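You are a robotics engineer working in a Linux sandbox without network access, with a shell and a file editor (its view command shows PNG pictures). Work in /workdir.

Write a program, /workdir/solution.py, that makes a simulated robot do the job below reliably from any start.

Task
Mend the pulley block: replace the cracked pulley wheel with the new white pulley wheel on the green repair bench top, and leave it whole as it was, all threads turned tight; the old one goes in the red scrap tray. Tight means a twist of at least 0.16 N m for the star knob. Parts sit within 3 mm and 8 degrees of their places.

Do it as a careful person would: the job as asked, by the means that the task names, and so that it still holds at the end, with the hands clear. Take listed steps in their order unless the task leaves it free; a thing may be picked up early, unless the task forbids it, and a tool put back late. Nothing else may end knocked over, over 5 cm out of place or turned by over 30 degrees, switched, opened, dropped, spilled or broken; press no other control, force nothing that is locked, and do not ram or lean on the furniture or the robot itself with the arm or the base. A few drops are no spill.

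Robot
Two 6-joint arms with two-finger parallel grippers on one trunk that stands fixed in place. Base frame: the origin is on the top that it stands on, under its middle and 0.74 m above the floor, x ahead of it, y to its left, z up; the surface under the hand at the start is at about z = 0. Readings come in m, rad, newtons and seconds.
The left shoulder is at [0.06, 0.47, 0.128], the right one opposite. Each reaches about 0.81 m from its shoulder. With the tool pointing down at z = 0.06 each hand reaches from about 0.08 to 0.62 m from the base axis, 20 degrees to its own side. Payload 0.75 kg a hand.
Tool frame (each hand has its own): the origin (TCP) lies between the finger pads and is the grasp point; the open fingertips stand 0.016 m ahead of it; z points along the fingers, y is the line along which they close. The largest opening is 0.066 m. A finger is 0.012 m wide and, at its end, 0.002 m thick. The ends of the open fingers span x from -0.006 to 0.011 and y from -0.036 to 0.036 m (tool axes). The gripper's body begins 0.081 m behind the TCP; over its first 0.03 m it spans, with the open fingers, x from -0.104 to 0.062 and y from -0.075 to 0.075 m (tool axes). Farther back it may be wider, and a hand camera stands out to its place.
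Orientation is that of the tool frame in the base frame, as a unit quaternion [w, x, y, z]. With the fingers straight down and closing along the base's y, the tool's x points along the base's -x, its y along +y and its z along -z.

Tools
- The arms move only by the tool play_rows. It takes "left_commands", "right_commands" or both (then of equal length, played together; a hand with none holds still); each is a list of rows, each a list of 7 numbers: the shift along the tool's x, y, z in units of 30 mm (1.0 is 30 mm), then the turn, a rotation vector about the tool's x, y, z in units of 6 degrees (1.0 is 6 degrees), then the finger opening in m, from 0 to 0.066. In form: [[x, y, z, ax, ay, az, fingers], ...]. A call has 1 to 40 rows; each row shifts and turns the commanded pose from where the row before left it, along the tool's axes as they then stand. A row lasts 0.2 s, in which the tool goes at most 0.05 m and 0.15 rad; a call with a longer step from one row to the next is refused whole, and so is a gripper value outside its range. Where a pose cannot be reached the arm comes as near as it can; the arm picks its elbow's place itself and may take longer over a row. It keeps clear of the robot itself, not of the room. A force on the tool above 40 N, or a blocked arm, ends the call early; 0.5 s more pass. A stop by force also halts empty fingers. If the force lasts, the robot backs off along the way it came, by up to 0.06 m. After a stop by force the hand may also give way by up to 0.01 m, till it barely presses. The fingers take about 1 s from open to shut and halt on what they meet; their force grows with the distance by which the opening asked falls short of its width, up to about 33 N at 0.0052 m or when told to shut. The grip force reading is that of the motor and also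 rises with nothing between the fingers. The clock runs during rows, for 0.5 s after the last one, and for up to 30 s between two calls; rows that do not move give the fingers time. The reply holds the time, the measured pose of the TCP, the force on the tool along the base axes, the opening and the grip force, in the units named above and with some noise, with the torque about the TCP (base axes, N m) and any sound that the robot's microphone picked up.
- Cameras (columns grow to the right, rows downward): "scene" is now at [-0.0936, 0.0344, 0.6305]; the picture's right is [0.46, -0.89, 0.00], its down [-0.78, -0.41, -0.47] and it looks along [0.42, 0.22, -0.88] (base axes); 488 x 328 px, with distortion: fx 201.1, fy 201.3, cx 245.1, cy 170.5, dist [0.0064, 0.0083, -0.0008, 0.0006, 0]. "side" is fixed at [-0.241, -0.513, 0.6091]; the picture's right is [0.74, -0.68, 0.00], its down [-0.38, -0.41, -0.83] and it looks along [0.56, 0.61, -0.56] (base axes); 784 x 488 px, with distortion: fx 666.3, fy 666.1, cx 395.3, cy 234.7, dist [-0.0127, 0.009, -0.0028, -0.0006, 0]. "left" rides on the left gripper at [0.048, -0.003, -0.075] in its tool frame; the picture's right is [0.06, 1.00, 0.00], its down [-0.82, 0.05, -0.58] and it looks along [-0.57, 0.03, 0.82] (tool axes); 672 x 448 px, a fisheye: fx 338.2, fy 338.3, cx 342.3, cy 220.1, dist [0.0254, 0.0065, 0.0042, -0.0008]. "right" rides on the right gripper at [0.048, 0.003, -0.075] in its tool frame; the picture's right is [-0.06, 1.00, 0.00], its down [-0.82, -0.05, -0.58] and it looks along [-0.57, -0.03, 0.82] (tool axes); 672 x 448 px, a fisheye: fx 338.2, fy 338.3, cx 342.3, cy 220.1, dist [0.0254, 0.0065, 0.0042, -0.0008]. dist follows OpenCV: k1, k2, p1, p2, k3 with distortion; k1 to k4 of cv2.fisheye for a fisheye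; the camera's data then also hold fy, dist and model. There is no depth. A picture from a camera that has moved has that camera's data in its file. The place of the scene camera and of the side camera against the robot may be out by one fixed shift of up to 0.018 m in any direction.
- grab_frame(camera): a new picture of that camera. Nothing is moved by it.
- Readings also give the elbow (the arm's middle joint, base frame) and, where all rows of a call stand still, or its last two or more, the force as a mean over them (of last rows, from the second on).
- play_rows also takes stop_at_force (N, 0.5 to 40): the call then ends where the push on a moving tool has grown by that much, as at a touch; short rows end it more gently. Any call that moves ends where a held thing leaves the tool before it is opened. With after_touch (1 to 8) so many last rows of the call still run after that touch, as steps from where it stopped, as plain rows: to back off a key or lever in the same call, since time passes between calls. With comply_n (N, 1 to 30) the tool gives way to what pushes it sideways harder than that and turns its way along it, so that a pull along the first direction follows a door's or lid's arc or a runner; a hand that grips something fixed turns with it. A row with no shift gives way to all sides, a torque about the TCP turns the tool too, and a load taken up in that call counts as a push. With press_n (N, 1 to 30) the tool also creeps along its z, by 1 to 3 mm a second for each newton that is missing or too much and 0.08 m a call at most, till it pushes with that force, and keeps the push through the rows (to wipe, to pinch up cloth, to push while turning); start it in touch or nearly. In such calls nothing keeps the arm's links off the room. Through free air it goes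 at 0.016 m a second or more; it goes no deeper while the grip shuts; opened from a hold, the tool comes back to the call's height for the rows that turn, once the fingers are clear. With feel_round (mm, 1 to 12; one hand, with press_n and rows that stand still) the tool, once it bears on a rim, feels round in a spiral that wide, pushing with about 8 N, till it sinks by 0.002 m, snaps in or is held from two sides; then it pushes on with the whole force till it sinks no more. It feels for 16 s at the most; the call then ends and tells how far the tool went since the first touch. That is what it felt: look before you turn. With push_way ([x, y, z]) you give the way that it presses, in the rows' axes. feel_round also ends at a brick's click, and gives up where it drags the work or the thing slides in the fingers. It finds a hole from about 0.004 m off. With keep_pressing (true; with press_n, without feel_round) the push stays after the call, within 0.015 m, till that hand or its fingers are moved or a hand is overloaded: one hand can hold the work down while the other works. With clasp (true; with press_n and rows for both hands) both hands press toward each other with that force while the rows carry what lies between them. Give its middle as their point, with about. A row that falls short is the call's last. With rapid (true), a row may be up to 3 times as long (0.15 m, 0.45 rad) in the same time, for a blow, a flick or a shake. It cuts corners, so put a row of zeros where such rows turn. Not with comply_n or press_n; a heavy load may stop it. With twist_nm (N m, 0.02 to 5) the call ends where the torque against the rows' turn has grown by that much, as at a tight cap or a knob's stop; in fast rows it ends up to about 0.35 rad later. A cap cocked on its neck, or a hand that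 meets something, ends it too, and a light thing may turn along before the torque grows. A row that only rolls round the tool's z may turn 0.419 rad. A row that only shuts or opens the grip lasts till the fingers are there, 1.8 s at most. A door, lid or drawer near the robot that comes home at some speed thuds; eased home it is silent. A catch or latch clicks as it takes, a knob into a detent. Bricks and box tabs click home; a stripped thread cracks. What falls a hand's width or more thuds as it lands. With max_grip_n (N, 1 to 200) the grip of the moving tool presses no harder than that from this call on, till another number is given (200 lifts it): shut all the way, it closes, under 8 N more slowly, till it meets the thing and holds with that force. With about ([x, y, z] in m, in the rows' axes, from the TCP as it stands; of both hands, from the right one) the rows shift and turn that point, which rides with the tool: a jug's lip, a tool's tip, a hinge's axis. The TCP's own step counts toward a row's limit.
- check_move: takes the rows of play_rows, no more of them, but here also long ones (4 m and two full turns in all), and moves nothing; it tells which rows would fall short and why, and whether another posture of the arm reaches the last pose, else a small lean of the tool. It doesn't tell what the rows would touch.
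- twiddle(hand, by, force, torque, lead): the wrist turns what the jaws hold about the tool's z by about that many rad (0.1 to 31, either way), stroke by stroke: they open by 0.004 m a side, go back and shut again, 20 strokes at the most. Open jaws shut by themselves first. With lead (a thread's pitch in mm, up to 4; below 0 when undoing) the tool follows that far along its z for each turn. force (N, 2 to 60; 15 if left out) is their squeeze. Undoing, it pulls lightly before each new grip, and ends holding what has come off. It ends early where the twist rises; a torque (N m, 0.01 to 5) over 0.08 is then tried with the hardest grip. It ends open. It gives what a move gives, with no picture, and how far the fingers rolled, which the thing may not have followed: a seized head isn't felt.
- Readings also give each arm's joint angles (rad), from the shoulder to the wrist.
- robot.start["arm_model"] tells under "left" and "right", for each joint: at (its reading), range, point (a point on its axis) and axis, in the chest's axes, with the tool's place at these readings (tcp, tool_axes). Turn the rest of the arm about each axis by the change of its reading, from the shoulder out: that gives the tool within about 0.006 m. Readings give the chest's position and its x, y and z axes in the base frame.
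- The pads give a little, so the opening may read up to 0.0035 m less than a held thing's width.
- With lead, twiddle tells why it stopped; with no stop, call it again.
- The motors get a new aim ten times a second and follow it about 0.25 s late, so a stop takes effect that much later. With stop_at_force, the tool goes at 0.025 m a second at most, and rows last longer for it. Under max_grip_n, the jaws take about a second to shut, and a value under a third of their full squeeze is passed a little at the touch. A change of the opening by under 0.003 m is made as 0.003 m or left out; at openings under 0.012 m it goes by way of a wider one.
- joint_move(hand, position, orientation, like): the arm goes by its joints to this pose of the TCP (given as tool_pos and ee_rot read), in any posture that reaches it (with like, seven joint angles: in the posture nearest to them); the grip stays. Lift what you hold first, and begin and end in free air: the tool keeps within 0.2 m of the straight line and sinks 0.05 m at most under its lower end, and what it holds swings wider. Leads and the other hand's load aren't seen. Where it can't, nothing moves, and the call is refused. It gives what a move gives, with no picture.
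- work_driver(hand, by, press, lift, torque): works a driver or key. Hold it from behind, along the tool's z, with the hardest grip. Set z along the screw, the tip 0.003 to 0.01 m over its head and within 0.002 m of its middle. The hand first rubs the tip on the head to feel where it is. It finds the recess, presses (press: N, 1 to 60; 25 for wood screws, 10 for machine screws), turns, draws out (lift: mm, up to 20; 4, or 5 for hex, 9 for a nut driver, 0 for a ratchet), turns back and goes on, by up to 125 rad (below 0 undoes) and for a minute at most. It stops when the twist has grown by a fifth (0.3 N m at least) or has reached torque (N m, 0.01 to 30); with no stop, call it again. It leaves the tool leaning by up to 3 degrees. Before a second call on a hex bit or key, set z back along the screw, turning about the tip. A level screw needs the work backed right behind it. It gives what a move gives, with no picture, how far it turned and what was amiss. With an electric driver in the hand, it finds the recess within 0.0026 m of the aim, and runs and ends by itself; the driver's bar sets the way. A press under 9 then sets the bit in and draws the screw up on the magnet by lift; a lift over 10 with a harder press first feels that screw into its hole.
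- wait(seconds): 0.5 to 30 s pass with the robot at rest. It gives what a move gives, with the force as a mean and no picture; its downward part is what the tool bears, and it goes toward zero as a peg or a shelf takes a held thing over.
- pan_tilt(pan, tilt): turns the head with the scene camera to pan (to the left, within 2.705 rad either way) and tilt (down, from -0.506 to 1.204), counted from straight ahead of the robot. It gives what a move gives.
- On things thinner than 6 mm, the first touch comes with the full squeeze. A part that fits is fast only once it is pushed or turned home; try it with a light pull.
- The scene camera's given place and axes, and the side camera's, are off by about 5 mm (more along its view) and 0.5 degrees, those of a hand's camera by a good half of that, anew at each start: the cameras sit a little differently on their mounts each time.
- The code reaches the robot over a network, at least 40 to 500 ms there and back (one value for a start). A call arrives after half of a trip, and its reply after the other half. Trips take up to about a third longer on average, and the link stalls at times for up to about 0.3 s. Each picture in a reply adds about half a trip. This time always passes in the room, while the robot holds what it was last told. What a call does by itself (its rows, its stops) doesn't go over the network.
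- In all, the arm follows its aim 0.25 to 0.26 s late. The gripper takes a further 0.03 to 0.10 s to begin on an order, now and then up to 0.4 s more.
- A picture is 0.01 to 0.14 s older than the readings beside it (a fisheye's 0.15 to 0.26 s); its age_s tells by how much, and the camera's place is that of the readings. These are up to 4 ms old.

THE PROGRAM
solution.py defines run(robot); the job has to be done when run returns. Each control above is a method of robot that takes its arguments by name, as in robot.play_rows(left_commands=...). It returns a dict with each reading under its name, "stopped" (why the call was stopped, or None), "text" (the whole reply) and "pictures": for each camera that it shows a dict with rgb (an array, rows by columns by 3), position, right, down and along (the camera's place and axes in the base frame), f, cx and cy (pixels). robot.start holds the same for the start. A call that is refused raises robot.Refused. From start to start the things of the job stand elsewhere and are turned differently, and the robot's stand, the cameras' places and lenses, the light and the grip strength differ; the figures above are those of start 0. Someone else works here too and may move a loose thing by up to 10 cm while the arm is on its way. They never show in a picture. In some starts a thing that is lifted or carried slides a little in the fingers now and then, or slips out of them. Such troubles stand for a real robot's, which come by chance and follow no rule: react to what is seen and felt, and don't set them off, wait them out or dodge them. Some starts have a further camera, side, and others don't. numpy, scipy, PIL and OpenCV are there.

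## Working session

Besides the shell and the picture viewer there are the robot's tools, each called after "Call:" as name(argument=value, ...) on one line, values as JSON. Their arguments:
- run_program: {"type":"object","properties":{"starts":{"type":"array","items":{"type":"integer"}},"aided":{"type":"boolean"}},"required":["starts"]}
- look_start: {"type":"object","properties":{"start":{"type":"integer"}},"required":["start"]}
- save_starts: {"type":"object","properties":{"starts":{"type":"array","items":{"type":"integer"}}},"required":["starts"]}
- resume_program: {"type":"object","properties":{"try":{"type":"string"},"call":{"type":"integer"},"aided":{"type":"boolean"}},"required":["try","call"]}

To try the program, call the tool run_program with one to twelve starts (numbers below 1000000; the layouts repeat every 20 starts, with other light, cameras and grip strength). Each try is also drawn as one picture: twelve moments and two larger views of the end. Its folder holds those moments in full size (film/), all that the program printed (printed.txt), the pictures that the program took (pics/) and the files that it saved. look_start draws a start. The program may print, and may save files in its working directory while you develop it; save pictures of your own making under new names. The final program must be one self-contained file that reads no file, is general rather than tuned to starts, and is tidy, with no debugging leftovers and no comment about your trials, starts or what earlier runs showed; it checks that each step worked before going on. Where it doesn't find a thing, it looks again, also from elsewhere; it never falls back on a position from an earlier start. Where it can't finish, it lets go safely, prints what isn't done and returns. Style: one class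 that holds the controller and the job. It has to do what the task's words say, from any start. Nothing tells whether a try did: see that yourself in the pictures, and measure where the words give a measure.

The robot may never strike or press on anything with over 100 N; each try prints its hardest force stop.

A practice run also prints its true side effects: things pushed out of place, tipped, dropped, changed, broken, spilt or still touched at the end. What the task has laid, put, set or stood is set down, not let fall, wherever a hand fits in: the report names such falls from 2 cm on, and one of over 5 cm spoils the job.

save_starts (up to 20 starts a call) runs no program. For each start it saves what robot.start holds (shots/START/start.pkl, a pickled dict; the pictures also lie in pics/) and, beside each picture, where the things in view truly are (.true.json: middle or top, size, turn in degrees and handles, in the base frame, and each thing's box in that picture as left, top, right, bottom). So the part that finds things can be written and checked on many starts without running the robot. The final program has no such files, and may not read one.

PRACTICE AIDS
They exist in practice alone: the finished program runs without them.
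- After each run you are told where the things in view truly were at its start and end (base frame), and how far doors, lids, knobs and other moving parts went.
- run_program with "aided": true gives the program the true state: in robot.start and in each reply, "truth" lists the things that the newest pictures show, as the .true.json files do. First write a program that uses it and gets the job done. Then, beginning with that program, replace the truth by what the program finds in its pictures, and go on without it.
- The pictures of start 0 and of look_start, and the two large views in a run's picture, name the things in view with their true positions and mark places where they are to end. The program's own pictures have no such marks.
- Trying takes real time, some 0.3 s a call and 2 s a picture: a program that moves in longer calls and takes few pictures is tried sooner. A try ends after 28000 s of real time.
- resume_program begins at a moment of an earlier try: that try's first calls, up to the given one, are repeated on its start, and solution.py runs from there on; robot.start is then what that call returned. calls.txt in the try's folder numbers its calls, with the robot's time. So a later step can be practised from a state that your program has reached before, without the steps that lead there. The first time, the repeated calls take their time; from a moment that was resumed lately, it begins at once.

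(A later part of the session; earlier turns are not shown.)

```bash
cd /workdir; sed -n 520,1010p job.py
```

```text
    for s in (-1, 1):
        near, far = np.array([0.00948, s * width / 2, TIP]), np.array([-0.00086, s * width / 2, TIP])
        for start, way, sign, steps in ((near, (0.1728, 0.5245 * s, -1), s, np.linspace(0.003, 0.025, 12)),
                                        (near, far - near, -s, np.linspace(0.2, 0.8, 8)),
                                        (far, (-0.361, 0.0998 * s, -1), -s, np.linspace(0.003, 0.03, 12))):
            points.append(start + steps[:, None] * way)
            tangents.append(np.tile(sign * np.array(way) / norm(way), (len(steps), 1)))
    return np.vstack(points), np.vstack(tangents)


class PulleyMender:
    # Calibration of an arm: joint offsets, camera mount, and the base's shift and turn against the block.
    SPREAD = np.array([0.03] * 6 + [0.003, 0.003, 0.005] + [0.004] * 3 + [0.03, 0.03, 0.004, 0.003, 0.003, 0.08])

    def __init__(self, robot):
        self.robot = robot
        self.arms = {name: self.make_arm(name) for name in ('left', 'right')}
        self.parts = {}
        self.clutter = np.zeros((0, 3))
        self.brownness = {-1: 0.0, 1: 0.0}
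        self.plate_seen_by = None
        self.note(robot.start)
        for arm in self.arms.values():
            self.guess_command(arm)

    # ---- arms ----

    def make_arm(self, name):
        start = self.robot.start
        model, chest = start['arm_model'][name], np.array(start['chest position'])
        home = pose(model['tcp'] + chest)
        home[:3, :3] = Rotation.from_matrix(np.array(model['tool_axes']).T).as_matrix()
        axes = np.array(model['axis'])[JOINTS]
        tool = self.read_pose(start, name)
        return SimpleNamespace(
            name=name, side=1 if name == 'left' else -1, roll_sign=np.sign(axes[5] @ home[:3, 2]),
            at=np.array(model['at'])[JOINTS], home=home,
            limits=np.array(model['range'])[JOINTS], axes=axes / norm(axes, axis=1)[:, None],
            pivots=np.array(model['point'])[JOINTS] + chest, opening=OPEN, held=None,
            mount=inv(tool) @ camera_pose(start['pictures'][name]), base=np.eye(4), calibration=np.zeros(18),
            views=[], finger_views=[], lags=[[] for _ in JOINTS])

    @staticmethod
    def read_pose(reply, name):
        T = pose(reply[name + '_tool_pos'])
        T[:3, :3] = Rotation.from_quat(np.roll(reply[name + '_ee_rot'], -1)).as_matrix()
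        return T

    def note(self, reply):
        """Takes in a reply's readings; the finely read tool position sharpens the coarsely read joints."""
        self.reply = reply
        for arm in self.arms.values():
            q = np.array(reply[arm.name + '_joint angles'])[JOINTS]
            T, J = self.forward(arm, q)
            weighted = J.T * np.array([1e8] * 3 + [2e6] * 3)
            arm.q = q + solve(weighted @ J + 1e7 * np.eye(6), weighted @ gap(self.read_pose(reply, arm.name), T))
            arm.width = reply[arm.name + '_width']
        return reply

    @staticmethod
    def forward(arm, q):
        """Tool pose and Jacobian in the base frame, as the motors read them."""
        T, axes, pivots = np.eye(4), [], []
        for axis, pivot, angle in zip(arm.axes, arm.pivots, q - arm.at):
            axes.append(T[:3, :3] @ axis)
            pivots.append(apply(T, pivot))
            turn = pose(turn=axis * angle)
            turn[:3, 3] = pivot - turn[:3, :3] @ pivot
            T = T @ turn
        T = T @ arm.home
        return T, np.vstack([np.cross(axes, T[:3, 3] - pivots).T, np.transpose(axes)])

    def inverse(self, arm, T, q):
        """Joint readings for a tool pose in the base frame, or None if it is out of reach."""
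        for _ in range(30):
            now, J = self.forward(arm, q)
            error = gap(T, now)
            if norm(error) < 1e-6:
                return q
            step = solve(J.T @ J + 1e-7 * np.eye(6), J.T @ error)
            q = np.clip(q + step * min(1, 0.4 / abs(step).max()), *arm.limits.T)
        return None

    @staticmethod
    def base(arm, calibration=None):
        c = arm.calibration if calibration is None else calibration
        return pose(c[12:15], c[15:18]) @ arm.base

    def tool(self, arm, q=None, calibration=None):
        """True pose of the tool in the world."""
        c = arm.calibration if calibration is None else calibration
        return self.base(arm, c) @ self.forward(arm, (arm.q if q is None else q) + c[:6])[0]

    @staticmethod
    def mount(arm, calibration=None):
        c = arm.calibration if calibration is None else calibration
        return arm.mount @ pose(c[6:9], c[9:12])

    def joints_for(self, arm, T, near):
        offsets = arm.calibration[:6]
        q = self.inverse(arm, inv(self.base(arm)) @ T, near + offsets)
        return None if q is None else q - offsets

    def play(self, arm, commands, still=2, **options):
        """Takes the commanded pose through these base-frame poses, one row each; tells whether it got there."""
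        commands = [arm.command, *commands]
        commands += commands[-1:] * still
        for first in range(0, len(commands) - 1, 40):
            path = commands[first:first + 41]
            steps = [twist(inv(A) @ B) for A, B in zip(path, path[1:])]
            rows = [[*(step[:3] / 0.03), *(np.degrees(step[3:]) / 6), arm.opening] for step in steps]
            stopped = self.note(self.robot.play_rows(**{arm.name + '_commands': rows}, **options))['stopped']
            arm.command = path[-1]
            if stopped:
                self.guess_command(arm)
            if arm.held and arm.width < GRIPS[arm.held.kind].width - 0.005:
                raise RuntimeError(f'the {self.lose(arm).label} slipped out of the fingers')
            if stopped and 'twist_nm' in options:
                return False
            if stopped:
                raise RuntimeError(f'the {arm.name} arm was {stopped}')
        return True

    def force(self, arm):
        """How hard the tool is pushed up."""
        return self.reply[arm.name + '_force'][2]

    @staticmethod
    def leads(arm, T):
        """How far each joint's command has to lead it, falling and rising, as earlier moves near this pose show."""
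        leads = LEADS.copy()
        for j, lags in enumerate(arm.lags):
            x = np.array([(*T[:2, 3], -1, 0), (*T[:2, 3], 1, 0), *lags[-80:]])
            alike = 1 + np.exp(-(norm(x[:, None, :2] - x[:, :2], axis=2) / 0.25) ** 2)
            alike *= 1 + 0.5 * np.outer(x[:, 2], x[:, 2])
            leads[:, j] += alike[:2, 2:] @ solve(alike[2:, 2:] + 0.5 * np.eye(len(x) - 2), x[2:, 3])
        return leads

    def guess_command(self, arm):
        """The commanded pose is not told at the start or after a stop; the next few moves correct this guess."""
        arm.command, arm.doubt = self.forward(arm, arm.q + self.leads(arm, self.tool(arm)).mean(0))[0], 3

    def reach(self, arm, T, near):
        q = self.joints_for(arm, T, near)
        if q is None:
            raise RuntimeError(f'a place is out of reach of the {arm.name} arm')
        return q

    def poised(self, arm, T):
        """The command that holds the tool at a pose, with each joint in the middle of its friction."""
        return self.forward(arm, self.reach(arm, T, arm.q) + self.leads(arm, T).mean(0))[0]

    def move(self, arm, *goals, step=0.025, learn=True, still=2):
        """Moves the true tool pose along straight lines, each joint's command leading it by its friction."""
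        start, leads, commands = self.tool(arm), self.leads(arm, goals[-1]), []
        q, anchor, aim, run = arm.q, arm.q, arm.q + leads.mean(0), np.zeros(6)
        for goal in goals:
            change = gap(goal, start)
            count = int(np.ceil(max(norm(change[:3]) / step, norm(change[3:]) / 0.11, 1e-6)))
            for share in np.arange(1, count + 1) / count:
                T = pose(turn=share * change[3:]) @ start
                T[:3, 3] = start[:3, 3] + share * change[:3]
                q = self.reach(arm, T, q)
                moving = abs(q - anchor) > np.array([0.4, 1.0, 1.0, 1.5, 1.0, 1.5]) * 1e-3
                run = np.where(moving, run * (run * (q - anchor) > 0) + q - anchor, run)
                anchor = np.where(moving, q, anchor)
                aim = np.where(moving, q + np.where(run > 0, leads[1], leads[0]), aim)
                commands.append(self.forward(arm, aim)[0])
            start = goal
        self.play(arm, commands, still)
        lag = aim - arm.q
        if learn and self.force(arm) < 7 and arm.doubt:
            due = np.where(abs(run) > 0.015, np.where(run > 0, leads[1], leads[0]), lag.clip(*leads))
            arm.command, arm.doubt = self.forward(arm, aim + (due - lag) * arm.doubt / 3)[0], arm.doubt - 1
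        elif learn and self.force(arm) < 7:
            for j in np.flatnonzero(abs(run) > 0.0025):
                arm.lags[j].append((*start[:2, 3], np.sign(run[j]), lag[j] - LEADS[int(run[j] > 0), j]))
        return gap(start, self.tool(arm))

    def settle(self, arm, goal, sideways, height):
        """Repeats a move until the tool stands at the goal, to within about these distances."""
        for slack in np.linspace(1, 1.7, 9):
            error = gap(goal, self.tool(arm)) / slack
            if norm(error[:2]) < sideways and abs(error[2]) < height and norm(error[3:]) < 0.006 + 6 * sideways:
                break
            self.move(arm, goal, still=1)

    def grip(self, arm, opening, **options):
        arm.opening = opening
        self.play(arm, [self.poised(arm, self.tool(arm))], still=1, **options)
        return arm.width

    # ---- seeing ----

    def snap(self, arm):
        return balanced(self.robot.grab_frame(camera=arm.name)['pictures'][arm.name])

    def look(self, arm, part):
        """A new picture from a hand, with its camera's pose, what the fingers hide, and the solids around a part."""
        pic, camera = self.snap(arm), self.camera(arm)
        hidden = self.finger_mask(arm, pic)
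        if arm.held and arm.held is not part:
            hidden |= shadow(pic, camera, placed(self.where(arm.held), [grown(s, 0.002) for s in SHAPES[arm.held.kind]]))
        return SimpleNamespace(pic=pic, camera=camera, hidden=hidden, solids=self.solids([part]))

    def camera(self, arm):
        return self.tool(arm) @ self.mount(arm)

    def finger_mask(self, arm, pic):
        """The pixels that the fingers cover."""
        mask = np.zeros(pic['rgb'].shape[:2], np.uint8)
        for s in (-1, 1):
            rim = [(0.0181, 0.09, -0.034), (0.0138, 0.0131, -0.009), (0.0095, 0, TIP), (-0.0009, 0, TIP),
                   (-0.0189, 0.005, -0.034), (-0.04, 0.008, -0.08), (-0.04, 0.09, -0.08)]
            rim = np.array(rim) * [1, s, 1] + [0, s * arm.width / 2, 0]
            rim = np.vstack([np.linspace(a, b, 8) for a, b in zip(rim, np.roll(rim, -1, 0))])
            cv2.fillPoly(mask, [project(pic, apply(inv(self.mount(arm)), rim)).astype(np.int32)], 1)
        return cv2.dilate(mask, np.ones((9, 9))) > 0

    def see_fingers(self, arm, pic):
        """Measures how the camera sits on the hand from the outline of the empty fingers."""
        points, tangents = finger_edges(arm.width)
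        x, prior = arm.calibration[6:12], np.diag(self.SPREAD[6:12] ** -2)
        for reach in (25, 15, 10, 6, 4):
            pixels, normal = normals(pic, arm.mount @ pose(x[:3], x[3:]), points, tangents)
            offsets = np.arange(-reach - 4, reach + 4.01, 0.5)
            colours = profiles(pic, pixels, normal, offsets)
            rise = gaussian_filter1d(np.log(colours.mean(2) + 10), 2, axis=1, order=1) * np.exp(-(offsets / reach) ** 2)
            offset, good = refine_edge(colours, offsets, rise[:, 8:-8].argmax(1) + 8)
            edges = SimpleNamespace(pixels=(pixels + offset[:, None] * normal)[good], normal=normal[good])
            x, information, r = robust_step(
                lambda v: misfit(pic, arm.mount @ pose(v[:3], v[3:]), points[good], edges), x, prior, reach / 6)
        if (abs(r) < 0.6).sum() > 0.7 * len(points):
            arm.finger_views.append((x, information))
            self.calibrate(arm)

    def solids(self, without=()):
        """The model of everything known, in the world."""
        return CRADLE + [s for part in self.parts.values() if not part.lost and not any(part is p for p in without)
                         for s in placed(self.where(part), SHAPES[part.kind])]

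    def where(self, part):
        for arm in self.arms.values():
            if arm.held is part:
                return self.tool(arm) @ part.in_hand
        return part.T

    @staticmethod
    def coarse_turn(pic, camera, solids, hidden, span):
        """Turns the camera so that the model's colours fall best on the picture's."""
        rows, columns = hidden.shape
        grid = np.mgrid[2:columns:7, 2:rows:7]
        D = rays(pic, grid.reshape(2, -1).T)
        who = cast(solids, camera[:3, 3], D @ camera[:3, :3].T)[1]
        near = cv2.dilate((who >= 0).reshape(grid.shape[1:]).astype(np.uint8), np.ones((5, 5))).ravel() > 0
        material, D = np.array([s.material for s in solids] + [0])[who][near], D[near]
        tints = cv2.GaussianBlur(tint(pic['rgb']), (0, 0), 1.5)
        alike = np.exp(-0.5 * (((tints[:, :, None] - TINTS) / [0.25, 0.18, 0.25]) ** 2).sum(-1))
        alike[hidden] = 0.35
        alike = np.pad(alike, ((1, 1), (1, 1), (0, 0)), constant_values=0.35)
        best = np.zeros(3)
        for step, n in ((0.04, span), (0.0133, 2)):
            turns = best + np.mgrid[-n:n + 1, -n:n + 1, -min(n, 4):min(n, 4) + 1].reshape(3, -1).T * step
            p = np.rint(project(pic, np.einsum('nj,gjk->gnk', D, Rotation.from_rotvec(turns).as_matrix()))).astype(int) + 1
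            best = turns[alike[p[..., 1].clip(0, rows + 1), p[..., 0].clip(0, columns + 1), material].mean(1).argmax()]
        return camera @ pose(turn=best)

    def see_block(self, arm, pic):
        """Locates the hand's camera against the block and adds that view to the arm's calibration."""
        camera, hidden = self.camera(arm), self.finger_mask(arm, pic)
        solids = self.solids(without=[part for part in self.parts.values() if not part.seated])
        wanted = [i for i, s in enumerate(solids) if MATERIALS[s.material] in ('lime', 'cradle')]
        rough = len(arm.views) < 3
        if rough:
            camera = self.coarse_turn(pic, camera, solids, hidden, 4 if arm.views else 7)
        prior = np.diag(np.repeat([0.02, 0.1] if rough else [0.003, 0.015], 3) ** -2)
        x = np.zeros(6)
        for reach in (12, 8, 5, 3, 3) if rough else (6, 3, 3):
            edges = match_edges(pic, camera @ pose(x[:3], x[3:]), solids, wanted, reach, hidden)
            if edges is None or len(edges.points) < 40:
                return False
            x, information, r = robust_step(
                lambda v: misfit(pic, camera @ pose(v[:3], v[3:]), edges.points, edges), x, prior, 0.2 * reach)
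        if (abs(r) < 1).sum() < 0.6 * edges.tried:
            return False
        covariance = inv(information + 1e-2 * prior) + np.diag(np.repeat([0.0003, 0.002], 3) ** 2)
        arm.views.append((arm.q, camera @ pose(x[:3], x[3:]), np.linalg.cholesky(inv(covariance)).T))
        self.calibrate(arm)
        return True

    def calibrate(self, arm):
        def residuals(c):
            mount = self.mount(arm, c)
            return np.concatenate([root @ twist(inv(seen) @ self.tool(arm, q, c) @ mount)
                                   for q, seen, root in arm.views] + [c / self.SPREAD])

        for _ in range(2):
            r, J = jacobian(residuals, arm.calibration)
            information, slope = J.T @ J, J.T @ r
            for x, finger_information in arm.finger_views[-3:]:
                information[6:12, 6:12] += finger_information
                slope[6:12] += finger_information @ (arm.calibration[6:12] - x)
            arm.calibration = arm.calibration - solve(information, slope)

    def see_wheels(self, arm, pic):
        """Notes how brown the block's two wheels are; the cracked one is not white."""
        view = SimpleNamespace(pic=pic, camera=self.camera(arm), hidden=self.finger_mask(arm, pic), solids=self.solids())
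        for end in (-1, 1):
            self.brownness[end] += coloured(view, 'brown', 0.025, (0, end * AXLE_Y, 0.045)).sum()

    def see_plate(self, arm):
        """Measures where the axle under the hand stands, as the block has some play in its cradle."""
        plate = self.parts['plate']
        view, axle = self.look(arm, plate), pose((0, np.sign(self.tool(arm)[1, 3]) * AXLE_Y, 0))
        solids = placed(inv(axle), SHAPES['plate'])
        poses = poses_about(axle, [0.002, 0.002, 0, 0, 0, 0], [0.0004] * 6)
        scores = edge_scores(view, [s for s in solids if norm(s.T[:2, 3]) < 0.01], axle, poses)
        T, share = fit_rims(view, solids, poses[scores.argmax()], np.array([0.001, 0.001, 0, 0, 0, 0.005]))
        plate.T = T @ inv(axle) if share > 0.46 else pose()
        self.plate_seen_by = arm
        return view

    def see_held(self, arm):
        """Measures how the held part sits between the fingers."""
        part = arm.held
        view, solids, T = self.look(arm, part), SHAPES[part.kind], raised(self.where(part), -slack(part) / 2)
        spans = [0.012, 0, 0.005 + slack(part) / 2, 0, 0, 0]
        spread = [0.003, 0.0004, 0.002, 0, 0.005, 0.03 * (part.kind in YAW_SEARCH)]
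        found, share = best_pose(view, solids, T, spans, [0.0005] * 6, spread)
        if share < 0.8:
            spans[4], spread[4] = 0.42, 0.05
            tilted, more = best_pose(view, solids, T, spans, [0.0007] * 3 + [0.06] * 3, spread)
            tilt = abs(twist(inv(T) @ tilted)[4])
            if more > share + 0.1 + 0.3 * tilt and (part.kind != 'knob' or tilt > 0.08):
                found, share = tilted, more
        if share > 0.45:
            part.in_hand = inv(self.tool(arm)) @ found
        return view

    def fit_part(self, view, part, T, reach=0.004):
        """The upright pose near T that fits a part best, and the share of its edges that show there."""
        (span, step), view.solids = YAW_SEARCH.get(part.kind, (0, 1)), self.solids([part])
        return best_pose(view, SHAPES[part.kind], T, [reach, reach, 0, 0, 0, span], [0.0008] * 5 + [step],
                         [0.002, 0.002, 0.0005, 0, 0, span])

    def locate(self, arm, part, half=0.05):
        """Looks for a part where it is thought to be, then on the bench round about; tells whether it was found."""
        view = self.look(arm, part)
        T, share = self.fit_part(view, part, part.T)
        if not part.seated:
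            others, tray = tops(view.solids), self.parts['tray']
            for score, guess in sightings(view.pic, view.camera, view.hidden, FACES[part.kind], part.T[:2, 3], half):
                if part is not tray and covers(FACES['tray'], apply(inv(tray.T), guess[:3, 3])):
                    guess = raised(guess, TRAY_FLOOR)
                if score > 0.35 and part_clearance(guess, part.kind, others[others[:, 2] > 0.006]) > -0.004:
                    T, share = max((T, share), self.fit_part(view, part, guess, 0.003 + 0.05 * FACES[part.kind].a),
                                   key=lambda fit: fit[1])
        if share > 0.4:
            part.T, part.lost = T, False
            self.clutter = self.clutter[~covers(FACES[part.kind], apply(inv(T), self.clutter), 0.025)]
        return share > 0.4

    def is_seated(self, view, part):
        """Whether a part shows in its seat. A spacer's edges are too like those of the wheel under it to tell."""
        T, share = self.fit_part(view, part, self.resting(part), 0.002)
        if part.kind == 'spacer':
            share = coloured(view, 'brass', 0.008, raised(T, 0.008)[:3, 3]).sum() / 15
        part.T, part.seated, part.lost = (T, True, False) if share > 0.4 else (part.T, False, True)
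        return part.seated

    def is_bare(self, view, part, T):
        """Whether the bench is bare where the held part is to go; what stands there is noted as clutter."""
        grid = square_grid((0, 0, 0), 0.105, 0.003).reshape(-1, 3)
        points, eye = apply(T, grid[covers(FACES[part.kind], grid, 0.014)]), view.camera[:3, 3]
        ways = (points - eye) / norm(points - eye, axis=1)[:, None]
        pixels = project(view.pic, apply(inv(view.camera), points))
        behind = cast([grown(s, 0.003) for s in self.solids()], eye, ways)[1] >= 0
        seen = inside(pixels, view.hidden) & ~behind
        column, row = pixels[seen].astype(int).T
        strange = points[seen][~looks_like(view.pic, 'bench')[row, column]]
        if len(strange) < 10:
            return True
        self.clutter = np.vstack([self.clutter, strange + [0, 0, 0.03]])
        return False

    # ---- the bench ----

    def add_part(self, name, kind, T, seated=True):
        """A part has a pose, a seat in the block and, if it is a knob, some turn of its thread engaged."""
        self.parts[name] = SimpleNamespace(kind=kind, label=name if isinstance(name, str) else kind, T=T, seat=T,
                                           seated=seated, lost=False, in_hand=None, spot=None, thread=THREAD)

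    def survey(self):
        """Finds the block, the tray, the new wheel and the free bench with the scene camera."""
        self.parts = {}
        self.add_part('plate', 'plate', pose())
        self.add_part('cover', 'cover', pose((0, 0, 0.054), (0, 0, np.pi / 2)))
        for end in (-1, 1):
            for kind, z in (('wheel', 0.028), ('spacer', 0.046), ('washer', 0.062), ('knob', 0.071)):
                self.add_part((kind, end), kind, pose((0, end * AXLE_Y, z), (0, 0, np.pi / 2)))
        for pan, tilt in ((0, 1.0), (0.4, 0.8), (-0.4, 0.8)):
            view = self.overview(pan, tilt, pose())
            (score, cover), (tray_score, tray), (wheel_score, wheel) = (
                sightings(view.pic, view.camera, view.hidden, FACES[kind], (0.25, 0), 0.42, floor)[0]
                for kind, floor in (('cover', 0.054), ('tray', 0), ('wheel', 0)))
            block, share = best_pose(view, self.solids(), pose((*cover[:2, 3], 0), (0, 0, heading(cover) - np.pi / 2)),
                                     [0.016, 0.012, 0, 0, 0, 0.2], [0.002] * 5 + [0.02], [0.003, 0.003, 0, 0, 0, 0.03])
            if min(score + 0.15, tray_score, wheel_score) > 0.85 and share > 0.3:
                break
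            self.call_on(None)
        else:
            raise RuntimeError('the block, the tray and the new wheel were not all seen')
        self.world = inv(block)
        for arm in self.arms.values():
            arm.base = self.world
        self.add_part('tray', 'tray', self.world @ tray, False)
        self.add_part('new wheel', 'wheel', self.world @ wheel, False)
        self.map_bench(view.pic, self.world @ view.camera)

    def overview(self, pan, tilt, base):
        """A picture from the head, with its camera's pose for this pose of the base."""
        self.note(self.robot.pan_tilt(pan=pan, tilt=tilt))
        pic = balanced(self.robot.grab_frame(camera='scene')['pictures']['scene'])
        return SimpleNamespace(pic=pic, camera=base @ camera_pose(pic), hidden=np.zeros(pic['rgb'].shape[:2], bool), solids=[])

    def map_bench(self, pic, camera):
        """Notes where the bench is bare, and takes all else that is not a part for a steep heap."""
        cell = 0.006
        grid = square_grid((0, 0, 0), 0.55, cell)
        green = from_above(pic, camera, 2.0 * looks_like(pic, 'bench') - 1, grid)
        ways = (grid - camera[:3, 3]).reshape(-1, 3)
        known = cast(self.solids(), camera[:3, 3], ways / norm(ways, axis=1)[:, None])[1].reshape(green.shape) >= 0
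        strange = (green < 0) & (distance_transform_edt(~known) > 4)
        strange = cv2.morphologyEx(strange.astype(np.uint8), cv2.MORPH_OPEN, np.ones((2, 2))) > 0
        depth = distance_transform_edt(strange) * cell
        heaps = (grid + (0.015 + 2.7 * depth)[..., None] * [0, 0, 1])[strange & (depth < 0.1)]
        base = self.base(self.arms['left'])
        columns = [solid('cyl', 0.05, 0, 0, 0.2, 'black', (*at[:2], 0))
                   for at in [self.robot.start['chest position']] + [arm.pivots[0] for arm in self.arms.values()]]
        self.clutter = np.vstack([heaps, tops(placed(base, columns))])
        self.spots = grid[::2, ::2][distance_transform_edt((green != 0) & ~strange)[::2, ::2] * cell > 0.035]

    def obstacles(self, without=()):
        held = [arm.held for arm in self.arms.values()]
        return np.vstack([self.clutter, tops(self.solids(without=[*without, *held]))])

    def stretch(self, arm, T):
        """Distance from the shoulder to the wrist with the tool at this pose."""
        return norm(apply(T, np.array([0, 0, -0.2])) - apply(self.base(arm), arm.pivots[1]))

    def drawn_in(self, arm, T, stretch):
        """This pose, or the nearest one on its level that stretches the arm no farther than that."""
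        way = (apply(self.base(arm), arm.pivots[0]) - T[:3, 3]) * [1, 1, 0]
        while self.stretch(arm, T) > stretch:
            T = pose(0.002 * way / norm(way)) @ T
        return T

    def posture(self, arm, T):
        """Joint readings that reach a pose comfortably, or None."""
        if self.stretch(arm, T) > 0.588:
            return None
        x, y = (apply(inv(self.base(arm)), T[:3, 3]) - arm.pivots[0])[:2]
        seed = arm.at.copy()
        seed[0] += np.arctan2(y, x) - np.arctan2(*(arm.home[:3, 3] - arm.pivots[0])[1::-1])
        spin = heading(self.base(arm) @ self.forward(arm, seed)[0]) - heading(T)
        seed[5] = (seed[5] + arm.roll_sign * spin + np.pi) % (2 * np.pi) - np.pi
        q = self.joints_for(arm, T, seed)
        return q if q is not None and abs(q[5]) < 2.2 else None

    def clearance(self, arm, T, points):
        if not arm.held:
            return hand_clearance(T, arm.opening, points)
        lowest = raised(T @ arm.held.in_hand, 0.005 - slack(arm.held))
        return min(hand_clearance(T, arm.width, points), part_clearance(lowest, arm.held.kind, points))

    def travel(self, arm, goal):
        """Takes the hand, pointing down, over all that stands in the way to the goal."""
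        start, q, points = self.tool(arm), self.posture(arm, goal), self.obstacles()
        if q is None:
            raise RuntimeError(f'a place is out of reach of the {arm.name} arm')
        spin = q[0] - arm.q[0] - arm.roll_sign * (q[5] - arm.q[5])
        spin += (heading(goal) - heading(start) - spin + np.pi) % (2 * np.pi) - np.pi
        way = goal[:3, 3] - start[:3, 3]
        count = int(np.ceil(max(norm(way[:2]) / 0.022, abs(spin) / 0.11, 1)))
        path = []
        for share in np.arange(count + 1) / count:
            T = downward(start[:3, 3] + share * way, heading(start) + share * spin)
            T[2, 3] = max(T[2, 3], TIP + 0.04)
            while T[2, 3] < 0.14 and self.clearance(arm, raised(T, -0.005), points) < 0.012:
                T[2, 3] += 0.005
            path.append(T)
```

```bash
cd /workdir; sed -n 1010,1521p job.py
```

```text
            path.append(T)
        heights = maximum_filter1d([T[2, 3] for T in path], 3)
        self.move(arm, *(self.drawn_in(arm, raised(T, z - T[2, 3]), 0.598) for T, z in zip(path, heights)), goal)

    def rest(self, arm):
        """Takes an arm out of the way, to its own side."""
        place = apply(self.base(arm), arm.pivots[0] * [1, 1, 0] + [0.2, -0.08 * arm.side, 0.2])
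        if norm(self.tool(arm)[:3, 3] - place) > 0.03:
            self.travel(arm, downward(place, heading(self.base(arm)) - arm.side * np.pi / 4))

    def call_on(self, arm):
        for other in self.arms.values():
            if other is not arm:
                self.rest(other)

    def learn_arm(self, arm):
        """Calibrates an arm from views of the block."""
        self.call_on(arm)
        self.see_fingers(arm, balanced(self.robot.start['pictures'][arm.name]))
        s, along = arm.side, -arm.side * np.pi / 2
        views = [((0, 0.09, 0.18), 0), ((-0.09, 0.03, 0.15), 1.57), ((0, 0.16, 0.1), 0), ((0.03, 0.09, 0.15), -0.6),
                 ((0, 0, 0.135), 0), ((-0.05, 0.1, 0.2), 0.6), ((-0.03, 0.14, 0.14), 0.3), ((0.02, 0.05, 0.18), -0.3)]
        for (x, y, z), turn in views:
            self.travel(arm, self.drawn_in(arm, downward((x, s * y, z), along + s * turn), 0.57))
            pic = self.snap(arm)
            self.see_fingers(arm, pic)
            if self.see_block(arm, pic):
                self.see_wheels(arm, pic)
            if len(arm.views) >= 5 and arm.finger_views:
                return
        raise RuntimeError(f'the {arm.name} hand did not get a good sight of the block')

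    def grasps(self, arm, kind, T):
        """The hand's reachable poses on a part that stands at T, the best first."""
        grip, options = GRIPS[kind], []
        points = self.obstacles(without=[part for part in self.parts.values() if part.T is T])
        for turn in np.arange(0, 2 * np.pi - 0.01, grip.symmetry):
            G = T @ pose(turn=(0, 0, turn)) @ grip.tool
            q = self.posture(arm, raised(G, 0.04))
            if q is not None:
                options.append((min(hand_clearance(G, grip.opening, points), 0.02) - 0.003 * abs(q[5]), G))
        return [G for _, G in sorted(options, key=lambda option: -option[0])]

    def over_seat(self, arm, part):
        """The hand's pose on a part in its seat, with the fingers across the block."""
        seat = self.parts['plate'].T @ part.seat
        return downward(seat[:3, 3], heading(seat) - (arm.side + 1) * np.pi / 2) @ np.diag([-1.0, 1, -1, 1])

    def free_spot(self, part, arms):
        """A pose near the block where these arms can put a part down and take it again."""
        kept = [tops(placed(p.spot, SHAPES[p.kind])) for p in self.parts.values() if p.spot is not None and p is not part]
        gone = [p for p in self.parts.values() if p is part or p.seated and p.kind == 'knob' != part.kind]
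        points, grip = np.vstack([self.obstacles(without=gone), *kept]), GRIPS[part.kind]
        spans = np.array([norm((self.spots - apply(self.base(arm), arm.pivots[0]))[:, :2], axis=1) for arm in arms])
        order = norm(self.spots - (0 if part.spot is None else part.spot[:3, 3]), axis=1).argsort()
        spots = self.spots[order[((spans > 0.2) & (spans < 0.545))[:, order].all(0)]]
        for room, far in ((0.025, 0.26), (0.014, 0.28), (0.01, 0.5)):
            for spot in spots[norm(spots, axis=1) < far]:
                near = points[abs(points - spot)[:, :2].max(1) < 0.16]
                poses = [next((T for T in (pose(spot, (0, 0, arm.side * np.radians(turn))) for turn in (-90, -45, 0, -135))
                               if part_clearance(T, part.kind, near) > 1.6 * room
                               and hand_clearance(T @ grip.tool, grip.opening, near) > room
                               and self.posture(arm, T @ grip.tool) is not None), None) for arm in arms]
                if all(T is not None for T in poses):
                    return poses[0]
        raise RuntimeError('there is no room on the bench')

    def search(self, part):
        """Looks for a part that is not where it was thought to be: on its axle, round about, then all over."""
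        centre = part.T[:3, 3] * [1, 1, 0]
        if part.lost and part.kind != 'tray' and norm((centre - part.seat[:3, 3])[:2]) < 0.02 and self.fell_home(part):
            return
        part.lost, part.T = True, pose(centre)
        if self.look_round(part, centre, (0, 1.2, -1.2)):
            return
        self.call_on(None)
        for pan, tilt in ((0, 1.1), (0.7, 1.0), (-0.7, 1.0)):
            view, others = self.overview(pan, tilt, self.world), tops(self.solids())
            for score, T in sightings(view.pic, view.camera, view.hidden, FACES[part.kind], centre, 0.4, count=5):
                if score > 0.6 and part_clearance(T, part.kind, others) > 0 and self.look_round(part, T[:3, 3], (0,)):
                    return
        raise RuntimeError(f'the {part.label} is nowhere to be seen')

    def look_round(self, part, centre, turns):
        """Looks for a part from above, with the nearer hand turned in these ways."""
        arm = min(self.arms.values(), key=lambda arm: self.stretch(arm, downward(centre, 0)) - 0.1 * (arm is self.main))
        self.call_on(arm)
        arm.opening = arm.opening if arm.held else OPEN
        x, y, _ = centre - apply(self.base(arm), arm.pivots[0])
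        for turn in turns:
            T = downward(centre + [0, 0, 0.17], np.arctan2(y, x) + turn) @ pose((0.03, 0, 0))
            T = self.drawn_in(arm, T, 0.58)
            if self.posture(arm, T) is not None and self.clearance(arm, T, self.obstacles()) > 0.01:
                self.travel(arm, T)
                part.T = pose(centre)
                if self.locate(arm, part, 0.2):
                    return True
        return False

    def fell_home(self, part):
        """Whether a part that slipped over its axle is now on that axle."""
        view = self.visit(self.main, part)
        part.thread = 0.0
        return self.is_seated(view, part)

    # ---- handling ----

    def reaches(self, arm, part):
        if part.seated:
            return self.stretch(arm, downward(part.T[:3, 3] * [1, 1, 0] + [0, 0, 0.13], 0)) < 0.585
        return bool(self.grasps(arm, 'cracked' if part.kind == 'tray' else part.kind, part.T))

    def resting(self, part):
        """A part's pose on its axle; a knob stands as high as its thread is undone."""
        undone = THREAD - np.clip(part.thread, 0, THREAD) if part.kind == 'knob' else 0
        return raised(self.parts['plate'].T @ part.seat, undone * LEAD)

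    def lose(self, arm):
        part = arm.held
        part.T, part.lost, arm.held = self.where(part), True, None
        self.plate_seen_by = None
        return part

    def lower_round(self, arm, part, G):
        """Brings the open fingers down round a part from just above it."""
        self.settle(arm, raised(G, FACES[part.kind].z1 + TIP + 0.01 - GRIPS[part.kind].tool[2, 3]), 0.0015, 0.004)
        self.move(arm, raised(G, 0.001), step=0.012)
        self.settle(arm, G, 0.0012, 0.0011)
        if self.tool(arm)[2, 3] > G[2, 3] + 0.003:
            raise RuntimeError(f'the fingers did not get down round the {part.label}')

    def take(self, arm, part, G):
        self.lower_round(arm, part, G)
        self.close_on(arm, part)

    def close_on(self, arm, part):
        if abs(self.grip(arm, 0, max_grip_n=20) - GRIPS[part.kind].width) > 0.003:
            raise RuntimeError(f'the fingers did not close on the {part.label}')
        x, _, z = apply(inv(self.tool(arm)), part.T[:3, 3])
        part.in_hand, part.seated, arm.held = pose((x, 0, z)) @ np.diag([-1.0, 1, -1, 1]), False, part

    def let_go(self, arm, floor):
        """Opens the fingers and draws them up clear of the part, which stands at this height."""
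        part = arm.held
        T = self.where(part)
        part.T, arm.held = pose((*T[:2, 3], floor), (0, 0, heading(T))), None
        self.play(arm, [self.poised(arm, self.tool(arm))], still=0)
        self.grip(arm, GRIPS[part.kind].opening)
        self.rise(arm, max(floor + FACES[part.kind].z1, AXLE_TOP if part.seated else 0.032))

    def rise(self, arm, top):
        """Lifts the fingertips, and what they hold, straight up to above this height."""
        foot = self.where(arm.held)[2, 3] + 0.006 - slack(arm.held) if arm.held else self.tool(arm)[2, 3] - TIP
        if foot < top + 0.011:
            self.move(arm, raised(self.tool(arm), top + 0.012 - foot), step=0.006 if arm.held else 0.012)

    def hand_for(self, arm, T):
        """The tool's pose that brings the held part to T."""
        return T @ inv(arm.held.in_hand)

    def set_down(self, arm, T):
        """Lowers the held part until it stands at T."""
        goal = self.hand_for(arm, T)
        error = self.move(arm, raised(goal, 0.005), step=0.008, learn=False)[2]
        for depth in (0.0015, 0.003, 0.005):
            if error < -0.004:
                break
            error = self.move(arm, raised(goal, -depth), step=0.004, learn=False)[2]
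            if error < -0.001:
                break
        if self.where(arm.held)[2, 3] > T[2, 3] + 0.003:
            self.see_held(arm)
        if self.where(arm.held)[2, 3] > T[2, 3] + 0.004:
            raise RuntimeError(f'the {arm.held.label} did not come all the way down')

    def park(self, arm, *takers):
        """Puts the held part on the bench, within reach of these other arms too."""
        part = arm.held
        self.call_on(arm)
        for _ in range(5):
            T = self.free_spot(part, [arm, *takers])
            self.travel(arm, raised(T, 0.04) @ GRIPS[part.kind].tool)
            if self.is_bare(self.see_held(arm), part, T):
                break
        else:
            raise RuntimeError(f'no bare place was found for the {part.label}')
        self.set_down(arm, T)
        self.let_go(arm, 0)
        part.spot = None
        if not self.locate(arm, part):
            self.search(part)

    def fetch(self, arm, part):
        """Picks a part up from the bench."""
        for _ in range(5):
            options, before = self.grasps(arm, part.kind, part.T), part.T
            if not options:
                raise RuntimeError(f'the {part.label} is out of reach of the {arm.name} arm')
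            self.call_on(arm)
            arm.opening = GRIPS[part.kind].opening
            self.travel(arm, raised(options[0], 0.04))
            if not self.locate(arm, part):
                self.search(part)
            elif norm(part.T[:3, 3] - before[:3, 3]) < 0.012:
                G = pose(part.T[:3, 3] - before[:3, 3]) @ options[0]
                return self.take(arm, part, self.lined_up(part, G) if part.kind in YAW_SEARCH else G)
        raise RuntimeError(f'the {part.label} does not stay in one place')

    @staticmethod
    def lined_up(part, G):
        """The grasp on a part whose heading is nearest to that of G."""
        grip = GRIPS[part.kind]
        steps = np.round((heading(G) - heading(part.T)) / grip.symmetry)
        return part.T @ pose(turn=(0, 0, steps * grip.symmetry)) @ grip.tool

    def above_seat(self, arm, part, top):
        """Takes the open hand over a part's seat, the fingertips above this height; gives the grasp there."""
        self.call_on(arm)
        arm.opening = GRIPS[part.kind].opening
        G = self.over_seat(arm, part) @ GRIPS[part.kind].tool
        self.travel(arm, raised(G, top + TIP + 0.012 - G[2, 3]))
        return G

    def visit(self, arm, part):
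        """Looks at the axle of a part from above."""
        self.above_seat(arm, part, AXLE_TOP + 0.025 * part.lost)
        return self.see_plate(arm)

    def take_off(self, arm, part):
        """Takes a part off its axle."""
        if part.kind == 'knob':
            self.unscrew(arm, part)
        else:
            self.visit(arm, part)
            part.T = self.resting(part)
            self.take(arm, part, self.over_seat(arm, part) @ GRIPS[part.kind].tool)
        self.plate_seen_by = None
        self.rise(arm, AXLE_TOP)

    def get(self, arm, part):
        """Gets a part into this hand, by way of the other hand and the bench if it is out of reach."""
        other = self.helper if arm is self.main else self.main
        if not self.reaches(arm, part):
            (self.take_off if part.seated else self.fetch)(other, part)
            self.park(other, arm)
        (self.take_off if part.seated else self.fetch)(arm, part)

    def thread_on(self, arm, T, nudge):
        """Brings the held part over the axle's end, in line with its seat T, and lowers it by a few millimetres."""
        over = pose((*nudge, AXLE_TOP - T[2, 3])) @ T
        self.rise(arm, AXLE_TOP - 0.004)
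        self.settle(arm, self.hand_for(arm, raised(over, 0.004 + slack(arm.held))), 0.0025, 0.005)
        self.see_held(arm)
        self.settle(arm, self.hand_for(arm, raised(over, 0.004)), 0.0006, 0.002)
        for depth in (0.002, 0.005, 0.0065):
            error = self.move(arm, self.hand_for(arm, raised(over, -depth)), step=0.003, learn=False)[2]
            if depth + error > 0.004 or error < -0.003:
                break

    def fit(self, arm):
        """Puts the held part on its axle."""
        part, T = arm.held, self.over_seat(arm, arm.held)
        self.travel(arm, self.hand_for(arm, raised(T, AXLE_TOP + 0.007 + slack(part) - T[2, 3])))
        self.plate_seen_by = None
        for nudge in NUDGES:
            self.thread_on(arm, T, nudge)
            self.see_held(arm)
            if self.where(part)[2, 3] < AXLE_TOP - 0.0028:
                break
        else:
            raise RuntimeError(f'the {part.label} did not go on its axle')
        self.set_down(arm, pose((*nudge / 2, 0)) @ T)
        part.seated = True
        self.let_go(arm, T[2, 3])
        if not self.is_seated(self.see_plate(arm), part):
            raise RuntimeError(f'the {part.label} is not seen in its place')

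    # ---- knobs ----

    @staticmethod
    def rolled(arm):
        """How far the wrist is rolled, clockwise from above."""
        return arm.roll_sign * arm.q[5]

    def roll(self, arm, angle, start=None, **options):
        """Rolls the tool clockwise from above; before that, the fingers move and the command goes to this start."""
        count = int(np.ceil(abs(angle) / 0.41))
        rows = [arm.command] * (abs(arm.width - arm.opening) > 0.01 and not arm.held) + ([] if start is None else [start])
        start = rows[-1] if rows else arm.command
        return self.play(arm, rows + [start @ pose(turn=(0, 0, angle * (k + 1) / count)) for k in range(count)], **options)

    def reach_knob(self, arm, part):
        """Lowers the open fingers round a knob on its axle."""
        part.T = pose(self.resting(part)[:3, 3], (0, 0, heading(part.T)))
        G = self.above_seat(arm, part, part.T[2, 3] + FACES['knob'].z1)
        if not self.locate(arm, part):
            part.seated, part.lost = False, True
            raise RuntimeError('a knob is not seen on its axle')
        self.lower_round(arm, part, self.lined_up(part, G))

    def wind_back(self, arm, part, way):
        """Lets go of a knob and rolls back by whole lobes, to where a stroke in this direction begins."""
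        arm.opening = GRIPS['knob'].opening
        part.T = raised(part.T, self.resting(part)[2, 3] - part.T[2, 3])
        here, G = self.tool(arm), downward((part.T @ GRIPS['knob'].tool)[:3, 3], heading(self.tool(arm)))
        start = self.poised(arm, raised(G, np.clip(1.5 * (G[2, 3] - here[2, 3]), -0.004, 0.004)))
        self.roll(arm, -way * LOBE * np.floor((way * self.rolled(arm) + STROKE / 2 + 0.17) / LOBE), start, still=0)

    def stroke(self, arm, part, angle, **options):
        """Grips a knob and turns it; tells whether it turned all the way."""
        arm.opening, before = 0 if arm.held else 0.028, self.rolled(arm)
        free = self.roll(arm, angle, still=1, max_grip_n=20 if arm.held else 15, **options)
        if arm.width < GRIPS['knob'].width - 0.003:
            raise RuntimeError('the fingers missed a knob')
        part.thread += self.rolled(arm) - before
        return free

    def is_fast(self, arm):
        """Whether the held knob resists a light pull."""
        level = self.tool(arm)
        error = self.move(arm, raised(level, 0.005), step=0.003, learn=False)[2]
        friction = 150 * np.ptp(self.leads(arm, level)[:, 1])
        fast = error > 0.0035 or -self.force(arm) > friction + 3
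        if fast:
            self.move(arm, level, learn=False, still=1)
        return fast

    def unscrew(self, arm, part):
        """Undoes a knob and ends holding it; the fingers never open within a little of the thread's end."""
        self.reach_knob(arm, part)
        for _ in range(14):
            self.wind_back(arm, part, -1)
            angle = STROKE / 2 + self.rolled(arm)
            self.stroke(arm, part, -(part.thread - 1.5 if -1.5 < part.thread - angle < 0.9 and part.thread > 2 else angle))
            if part.thread < 0:
                part.T = raised(part.T, self.resting(part)[2, 3] - part.T[2, 3])
                self.close_on(arm, part)
                if not self.is_fast(arm):
                    return
                part.thread, part.seated, arm.held = 1.5, True, None
        raise RuntimeError('a knob does not come off')

    def start_thread(self, arm):
        """Sets the held knob on its axle and turns it until its thread has caught."""
        part, T = arm.held, self.over_seat(arm, arm.held)
        self.travel(arm, self.hand_for(arm, raised(T, AXLE_TOP + 0.007 + slack(part) - T[2, 3])))
        self.plate_seen_by = None
        for nudge in NUDGES:
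            self.rise(arm, AXLE_TOP - 0.004)
            self.roll(arm, -STROKE / 2 - self.rolled(arm), still=1)
            self.thread_on(arm, pose(T[:3, 3], (0, 0, heading(self.where(part)))), nudge)
            if norm(part.in_hand[:2, 3]) > 0.003 or norm(part.in_hand[:2, 2]) > 0.07 or slack(part) < 0.011:
                raise RuntimeError('a knob sits askew in the fingers')
            part.thread = 0.0
            if self.stroke(arm, part, STROKE / 2 - self.rolled(arm), twist_nm=0.15) and self.is_fast(arm):
                part.T = pose((*self.where(part)[:2, 3] / 2 + T[:2, 3] / 2, self.resting(part)[2, 3]))
                part.seated, arm.held = True, None
                return
            self.roll(arm, -STROKE / 2 - self.rolled(arm), still=1)
        raise RuntimeError('the thread of a knob does not catch')

    def tighten(self, arm, part):
        """Runs a knob down, the fingers being round it, and turns it tight in small steps."""
        idle = []
        for _ in range(12):
            self.wind_back(arm, part, 1)
            angle = min(STROKE / 2 - self.rolled(arm), max(THREAD - 1.4 - part.thread, 0.05))
            if self.stroke(arm, part, angle, twist_nm=0.15) and angle > 3:
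                idle.append(self.torque(arm))
                continue
            rest = min(np.median(idle), 0.15) if idle else 0.06
            while self.rolled(arm) < STROKE / 2 + 0.25 and part.thread < THREAD + 4 * np.pi:
                self.stroke(arm, part, np.interp(self.torque(arm) - rest, [0.03, 0.06, 0.16], [0.2, 0.07, 0.045]))
                if self.torque(arm) > max(TIGHT, rest + 0.23):
                    return self.leave_knob(arm, part)
        raise RuntimeError('a knob does not get tight')

    def torque(self, arm):
        """The twist against a clockwise turn of the tool."""
        return self.reply[arm.name + '_ft_torque'][2]

    def leave_knob(self, arm, part):
        """Lets go of a tight knob and sees that it sits on its washer."""
        part.thread = THREAD
        part.T = pose((*part.T[:2, 3], part.seat[2, 3]), (0, 0, heading(self.tool(arm))))
        self.roll(arm, -0.03, still=1)
        self.grip(arm, GRIPS['knob'].opening)
        self.rise(arm, part.T[2, 3] + FACES['knob'].z1)
        if not self.locate(arm, part) or norm(part.T[:3, 3] - part.seat[:3, 3]) > 0.003:
            raise RuntimeError('a knob is not seen in its place')

    # ---- the job ----

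    def prepare(self):
        """Finds everything, gets to know both arms and shares out the bench."""
        self.survey()
        ends = [downward((0, end * AXLE_Y, 0.13), 0) for end in (-1, 1)]
        self.main, self.helper = sorted(self.arms.values(), key=lambda arm: max(self.stretch(arm, T) for T in ends))
        self.learn_arm(self.helper)
        self.learn_arm(self.main)
        self.end = max(self.brownness, key=self.brownness.get)
        if self.brownness[self.end] < 20 + 2 * self.brownness[-self.end]:
            raise RuntimeError('it is not clear which wheel is the cracked one')
        old, new, tray = self.parts['wheel', self.end], self.parts['new wheel'], self.parts['tray']
        old.kind, old.label, new.seat = 'cracked', 'cracked wheel', old.seat
        if not any(self.reaches(arm, old) and self.reaches(arm, tray) for arm in self.arms.values()):
            old.spot = self.free_spot(old, [self.main, self.helper])
        if not self.reaches(self.main, new):
            new.spot = self.free_spot(new, [self.helper, self.main])
        for name in ('cover', ('knob', -1), ('knob', 1), ('washer', -1), ('washer', 1), ('spacer', self.end)):
            self.parts[name].spot = self.free_spot(self.parts[name], [self.main])

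    def lay_aside(self, part):
        if part.seated:
            self.get(self.main, part)
            self.park(self.main)

    def scrap(self, part):
        tray = self.parts['tray']
        arm = max((self.main, self.helper), key=lambda arm: 2 * self.reaches(arm, tray) + self.reaches(arm, part))
        self.get(arm, part)
        for _ in range(4):
            before, options = tray.T, self.grasps(arm, 'cracked', pose(tray.T[:3, 3] * [1, 1, 0] + [0, 0, TRAY_FLOOR]))
            if not options:
                raise RuntimeError('the tray is out of reach')
            self.call_on(arm)
            self.travel(arm, self.drawn_in(arm, raised(options[0], 0.05) @ pose((0.04, 0, 0)), 0.585))
            if not self.locate(arm, tray, 0.13):
                self.search(tray)
            elif norm(tray.T[:3, 3] - before[:3, 3]) < 0.035:
                break
        else:
            raise RuntimeError('the tray does not stay in one place')
        T = pose((*tray.T[:2, 3], TRAY_FLOOR), (0, 0, heading(options[0])))
        self.settle(arm, self.hand_for(arm, raised(T, 0.042)), 0.003, 0.004)
        self.see_held(arm)
        self.set_down(arm, T)
        self.let_go(arm, TRAY_FLOOR)
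        if not self.locate(arm, part) or abs(apply(inv(tray.T), part.T[:3, 3])[:2]).max() > 0.035:
            raise RuntimeError('the cracked wheel is not seen in the tray')

    def put_back(self, part):
        arm = self.main
        if part.seated and part.kind == 'knob' and part.thread > np.pi:
            self.reach_knob(arm, part)
            return self.tighten(arm, part)
        if part.seated and part.kind != 'knob':
            return
        if self.plate_seen_by is not arm and not part.seated:
            self.visit(arm, part)
        self.get(arm, part)
        if part.kind != 'knob':
            return self.fit(arm)
        self.start_thread(arm)
        self.tighten(arm, part)

    def free_hands(self):
        """Draws both hands clear of what they were at, and puts down what they hold."""
        for arm in self.arms.values():
            if not arm.held:
                self.grip(arm, min(OPEN, max(arm.width + 0.015, 0.036)))
            over_block = (abs(self.tool(arm)[:2, 3]) < [0.07, 0.13]).all()
            self.rise(arm, 0.108 if over_block and not arm.held else AXLE_TOP if over_block else 0.035)
            if arm.held:
                self.park(arm)

    def persist(self, step, *part):
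        """Does a step; where it goes wrong, gets back to known ground and tries again."""
        for attempt in range(5):
            try:
                if attempt:
                    self.free_hands()
                for missing in [p for p in self.parts.values() if p.lost]:
                    self.search(missing)
                return step(*part)
            except (RuntimeError, self.robot.Refused) as trouble:
                print(f'Trying again, because {trouble}.')
        raise RuntimeError('that went wrong five times')

    def steps(self):
        far, parts = -self.main.side, self.parts
        outer = [parts[kind, end] for kind in ('knob', 'washer') for end in (far, -far)]
        inner = [parts['cover'], parts['spacer', self.end]]
        return ([('take off', self.lay_aside, part) for part in outer + inner]
                + [('scrap', self.scrap, parts['wheel', self.end])]
                + [('fit', self.put_back, part) for part in [parts['new wheel'], *inner[::-1], *outer[2:], *outer[:2]]])

    def mend(self):
        undone = ['the whole job']
        try:
            self.persist(self.prepare)
            steps = self.steps()
            undone = [f'{verb} the {part.label}' for verb, _, part in steps]
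            for _, step, part in steps:
                self.persist(step, part)
                undone.pop(0)
            self.call_on(None)
        except (RuntimeError, self.robot.Refused) as trouble:
            print(f"Stopped, because {trouble}. Not done: {', '.join(undone) or 'moving the arms away'}.")
            self.let_be()

    def let_be(self):
        """Leaves nothing in the hands, and the hands clear."""
        try:
            self.free_hands()
            self.call_on(None)
        except (RuntimeError, self.robot.Refused) as trouble:
            print(f'The hands are not clear, because {trouble}.')


def run(robot):
    PulleyMender(robot).mend()
```

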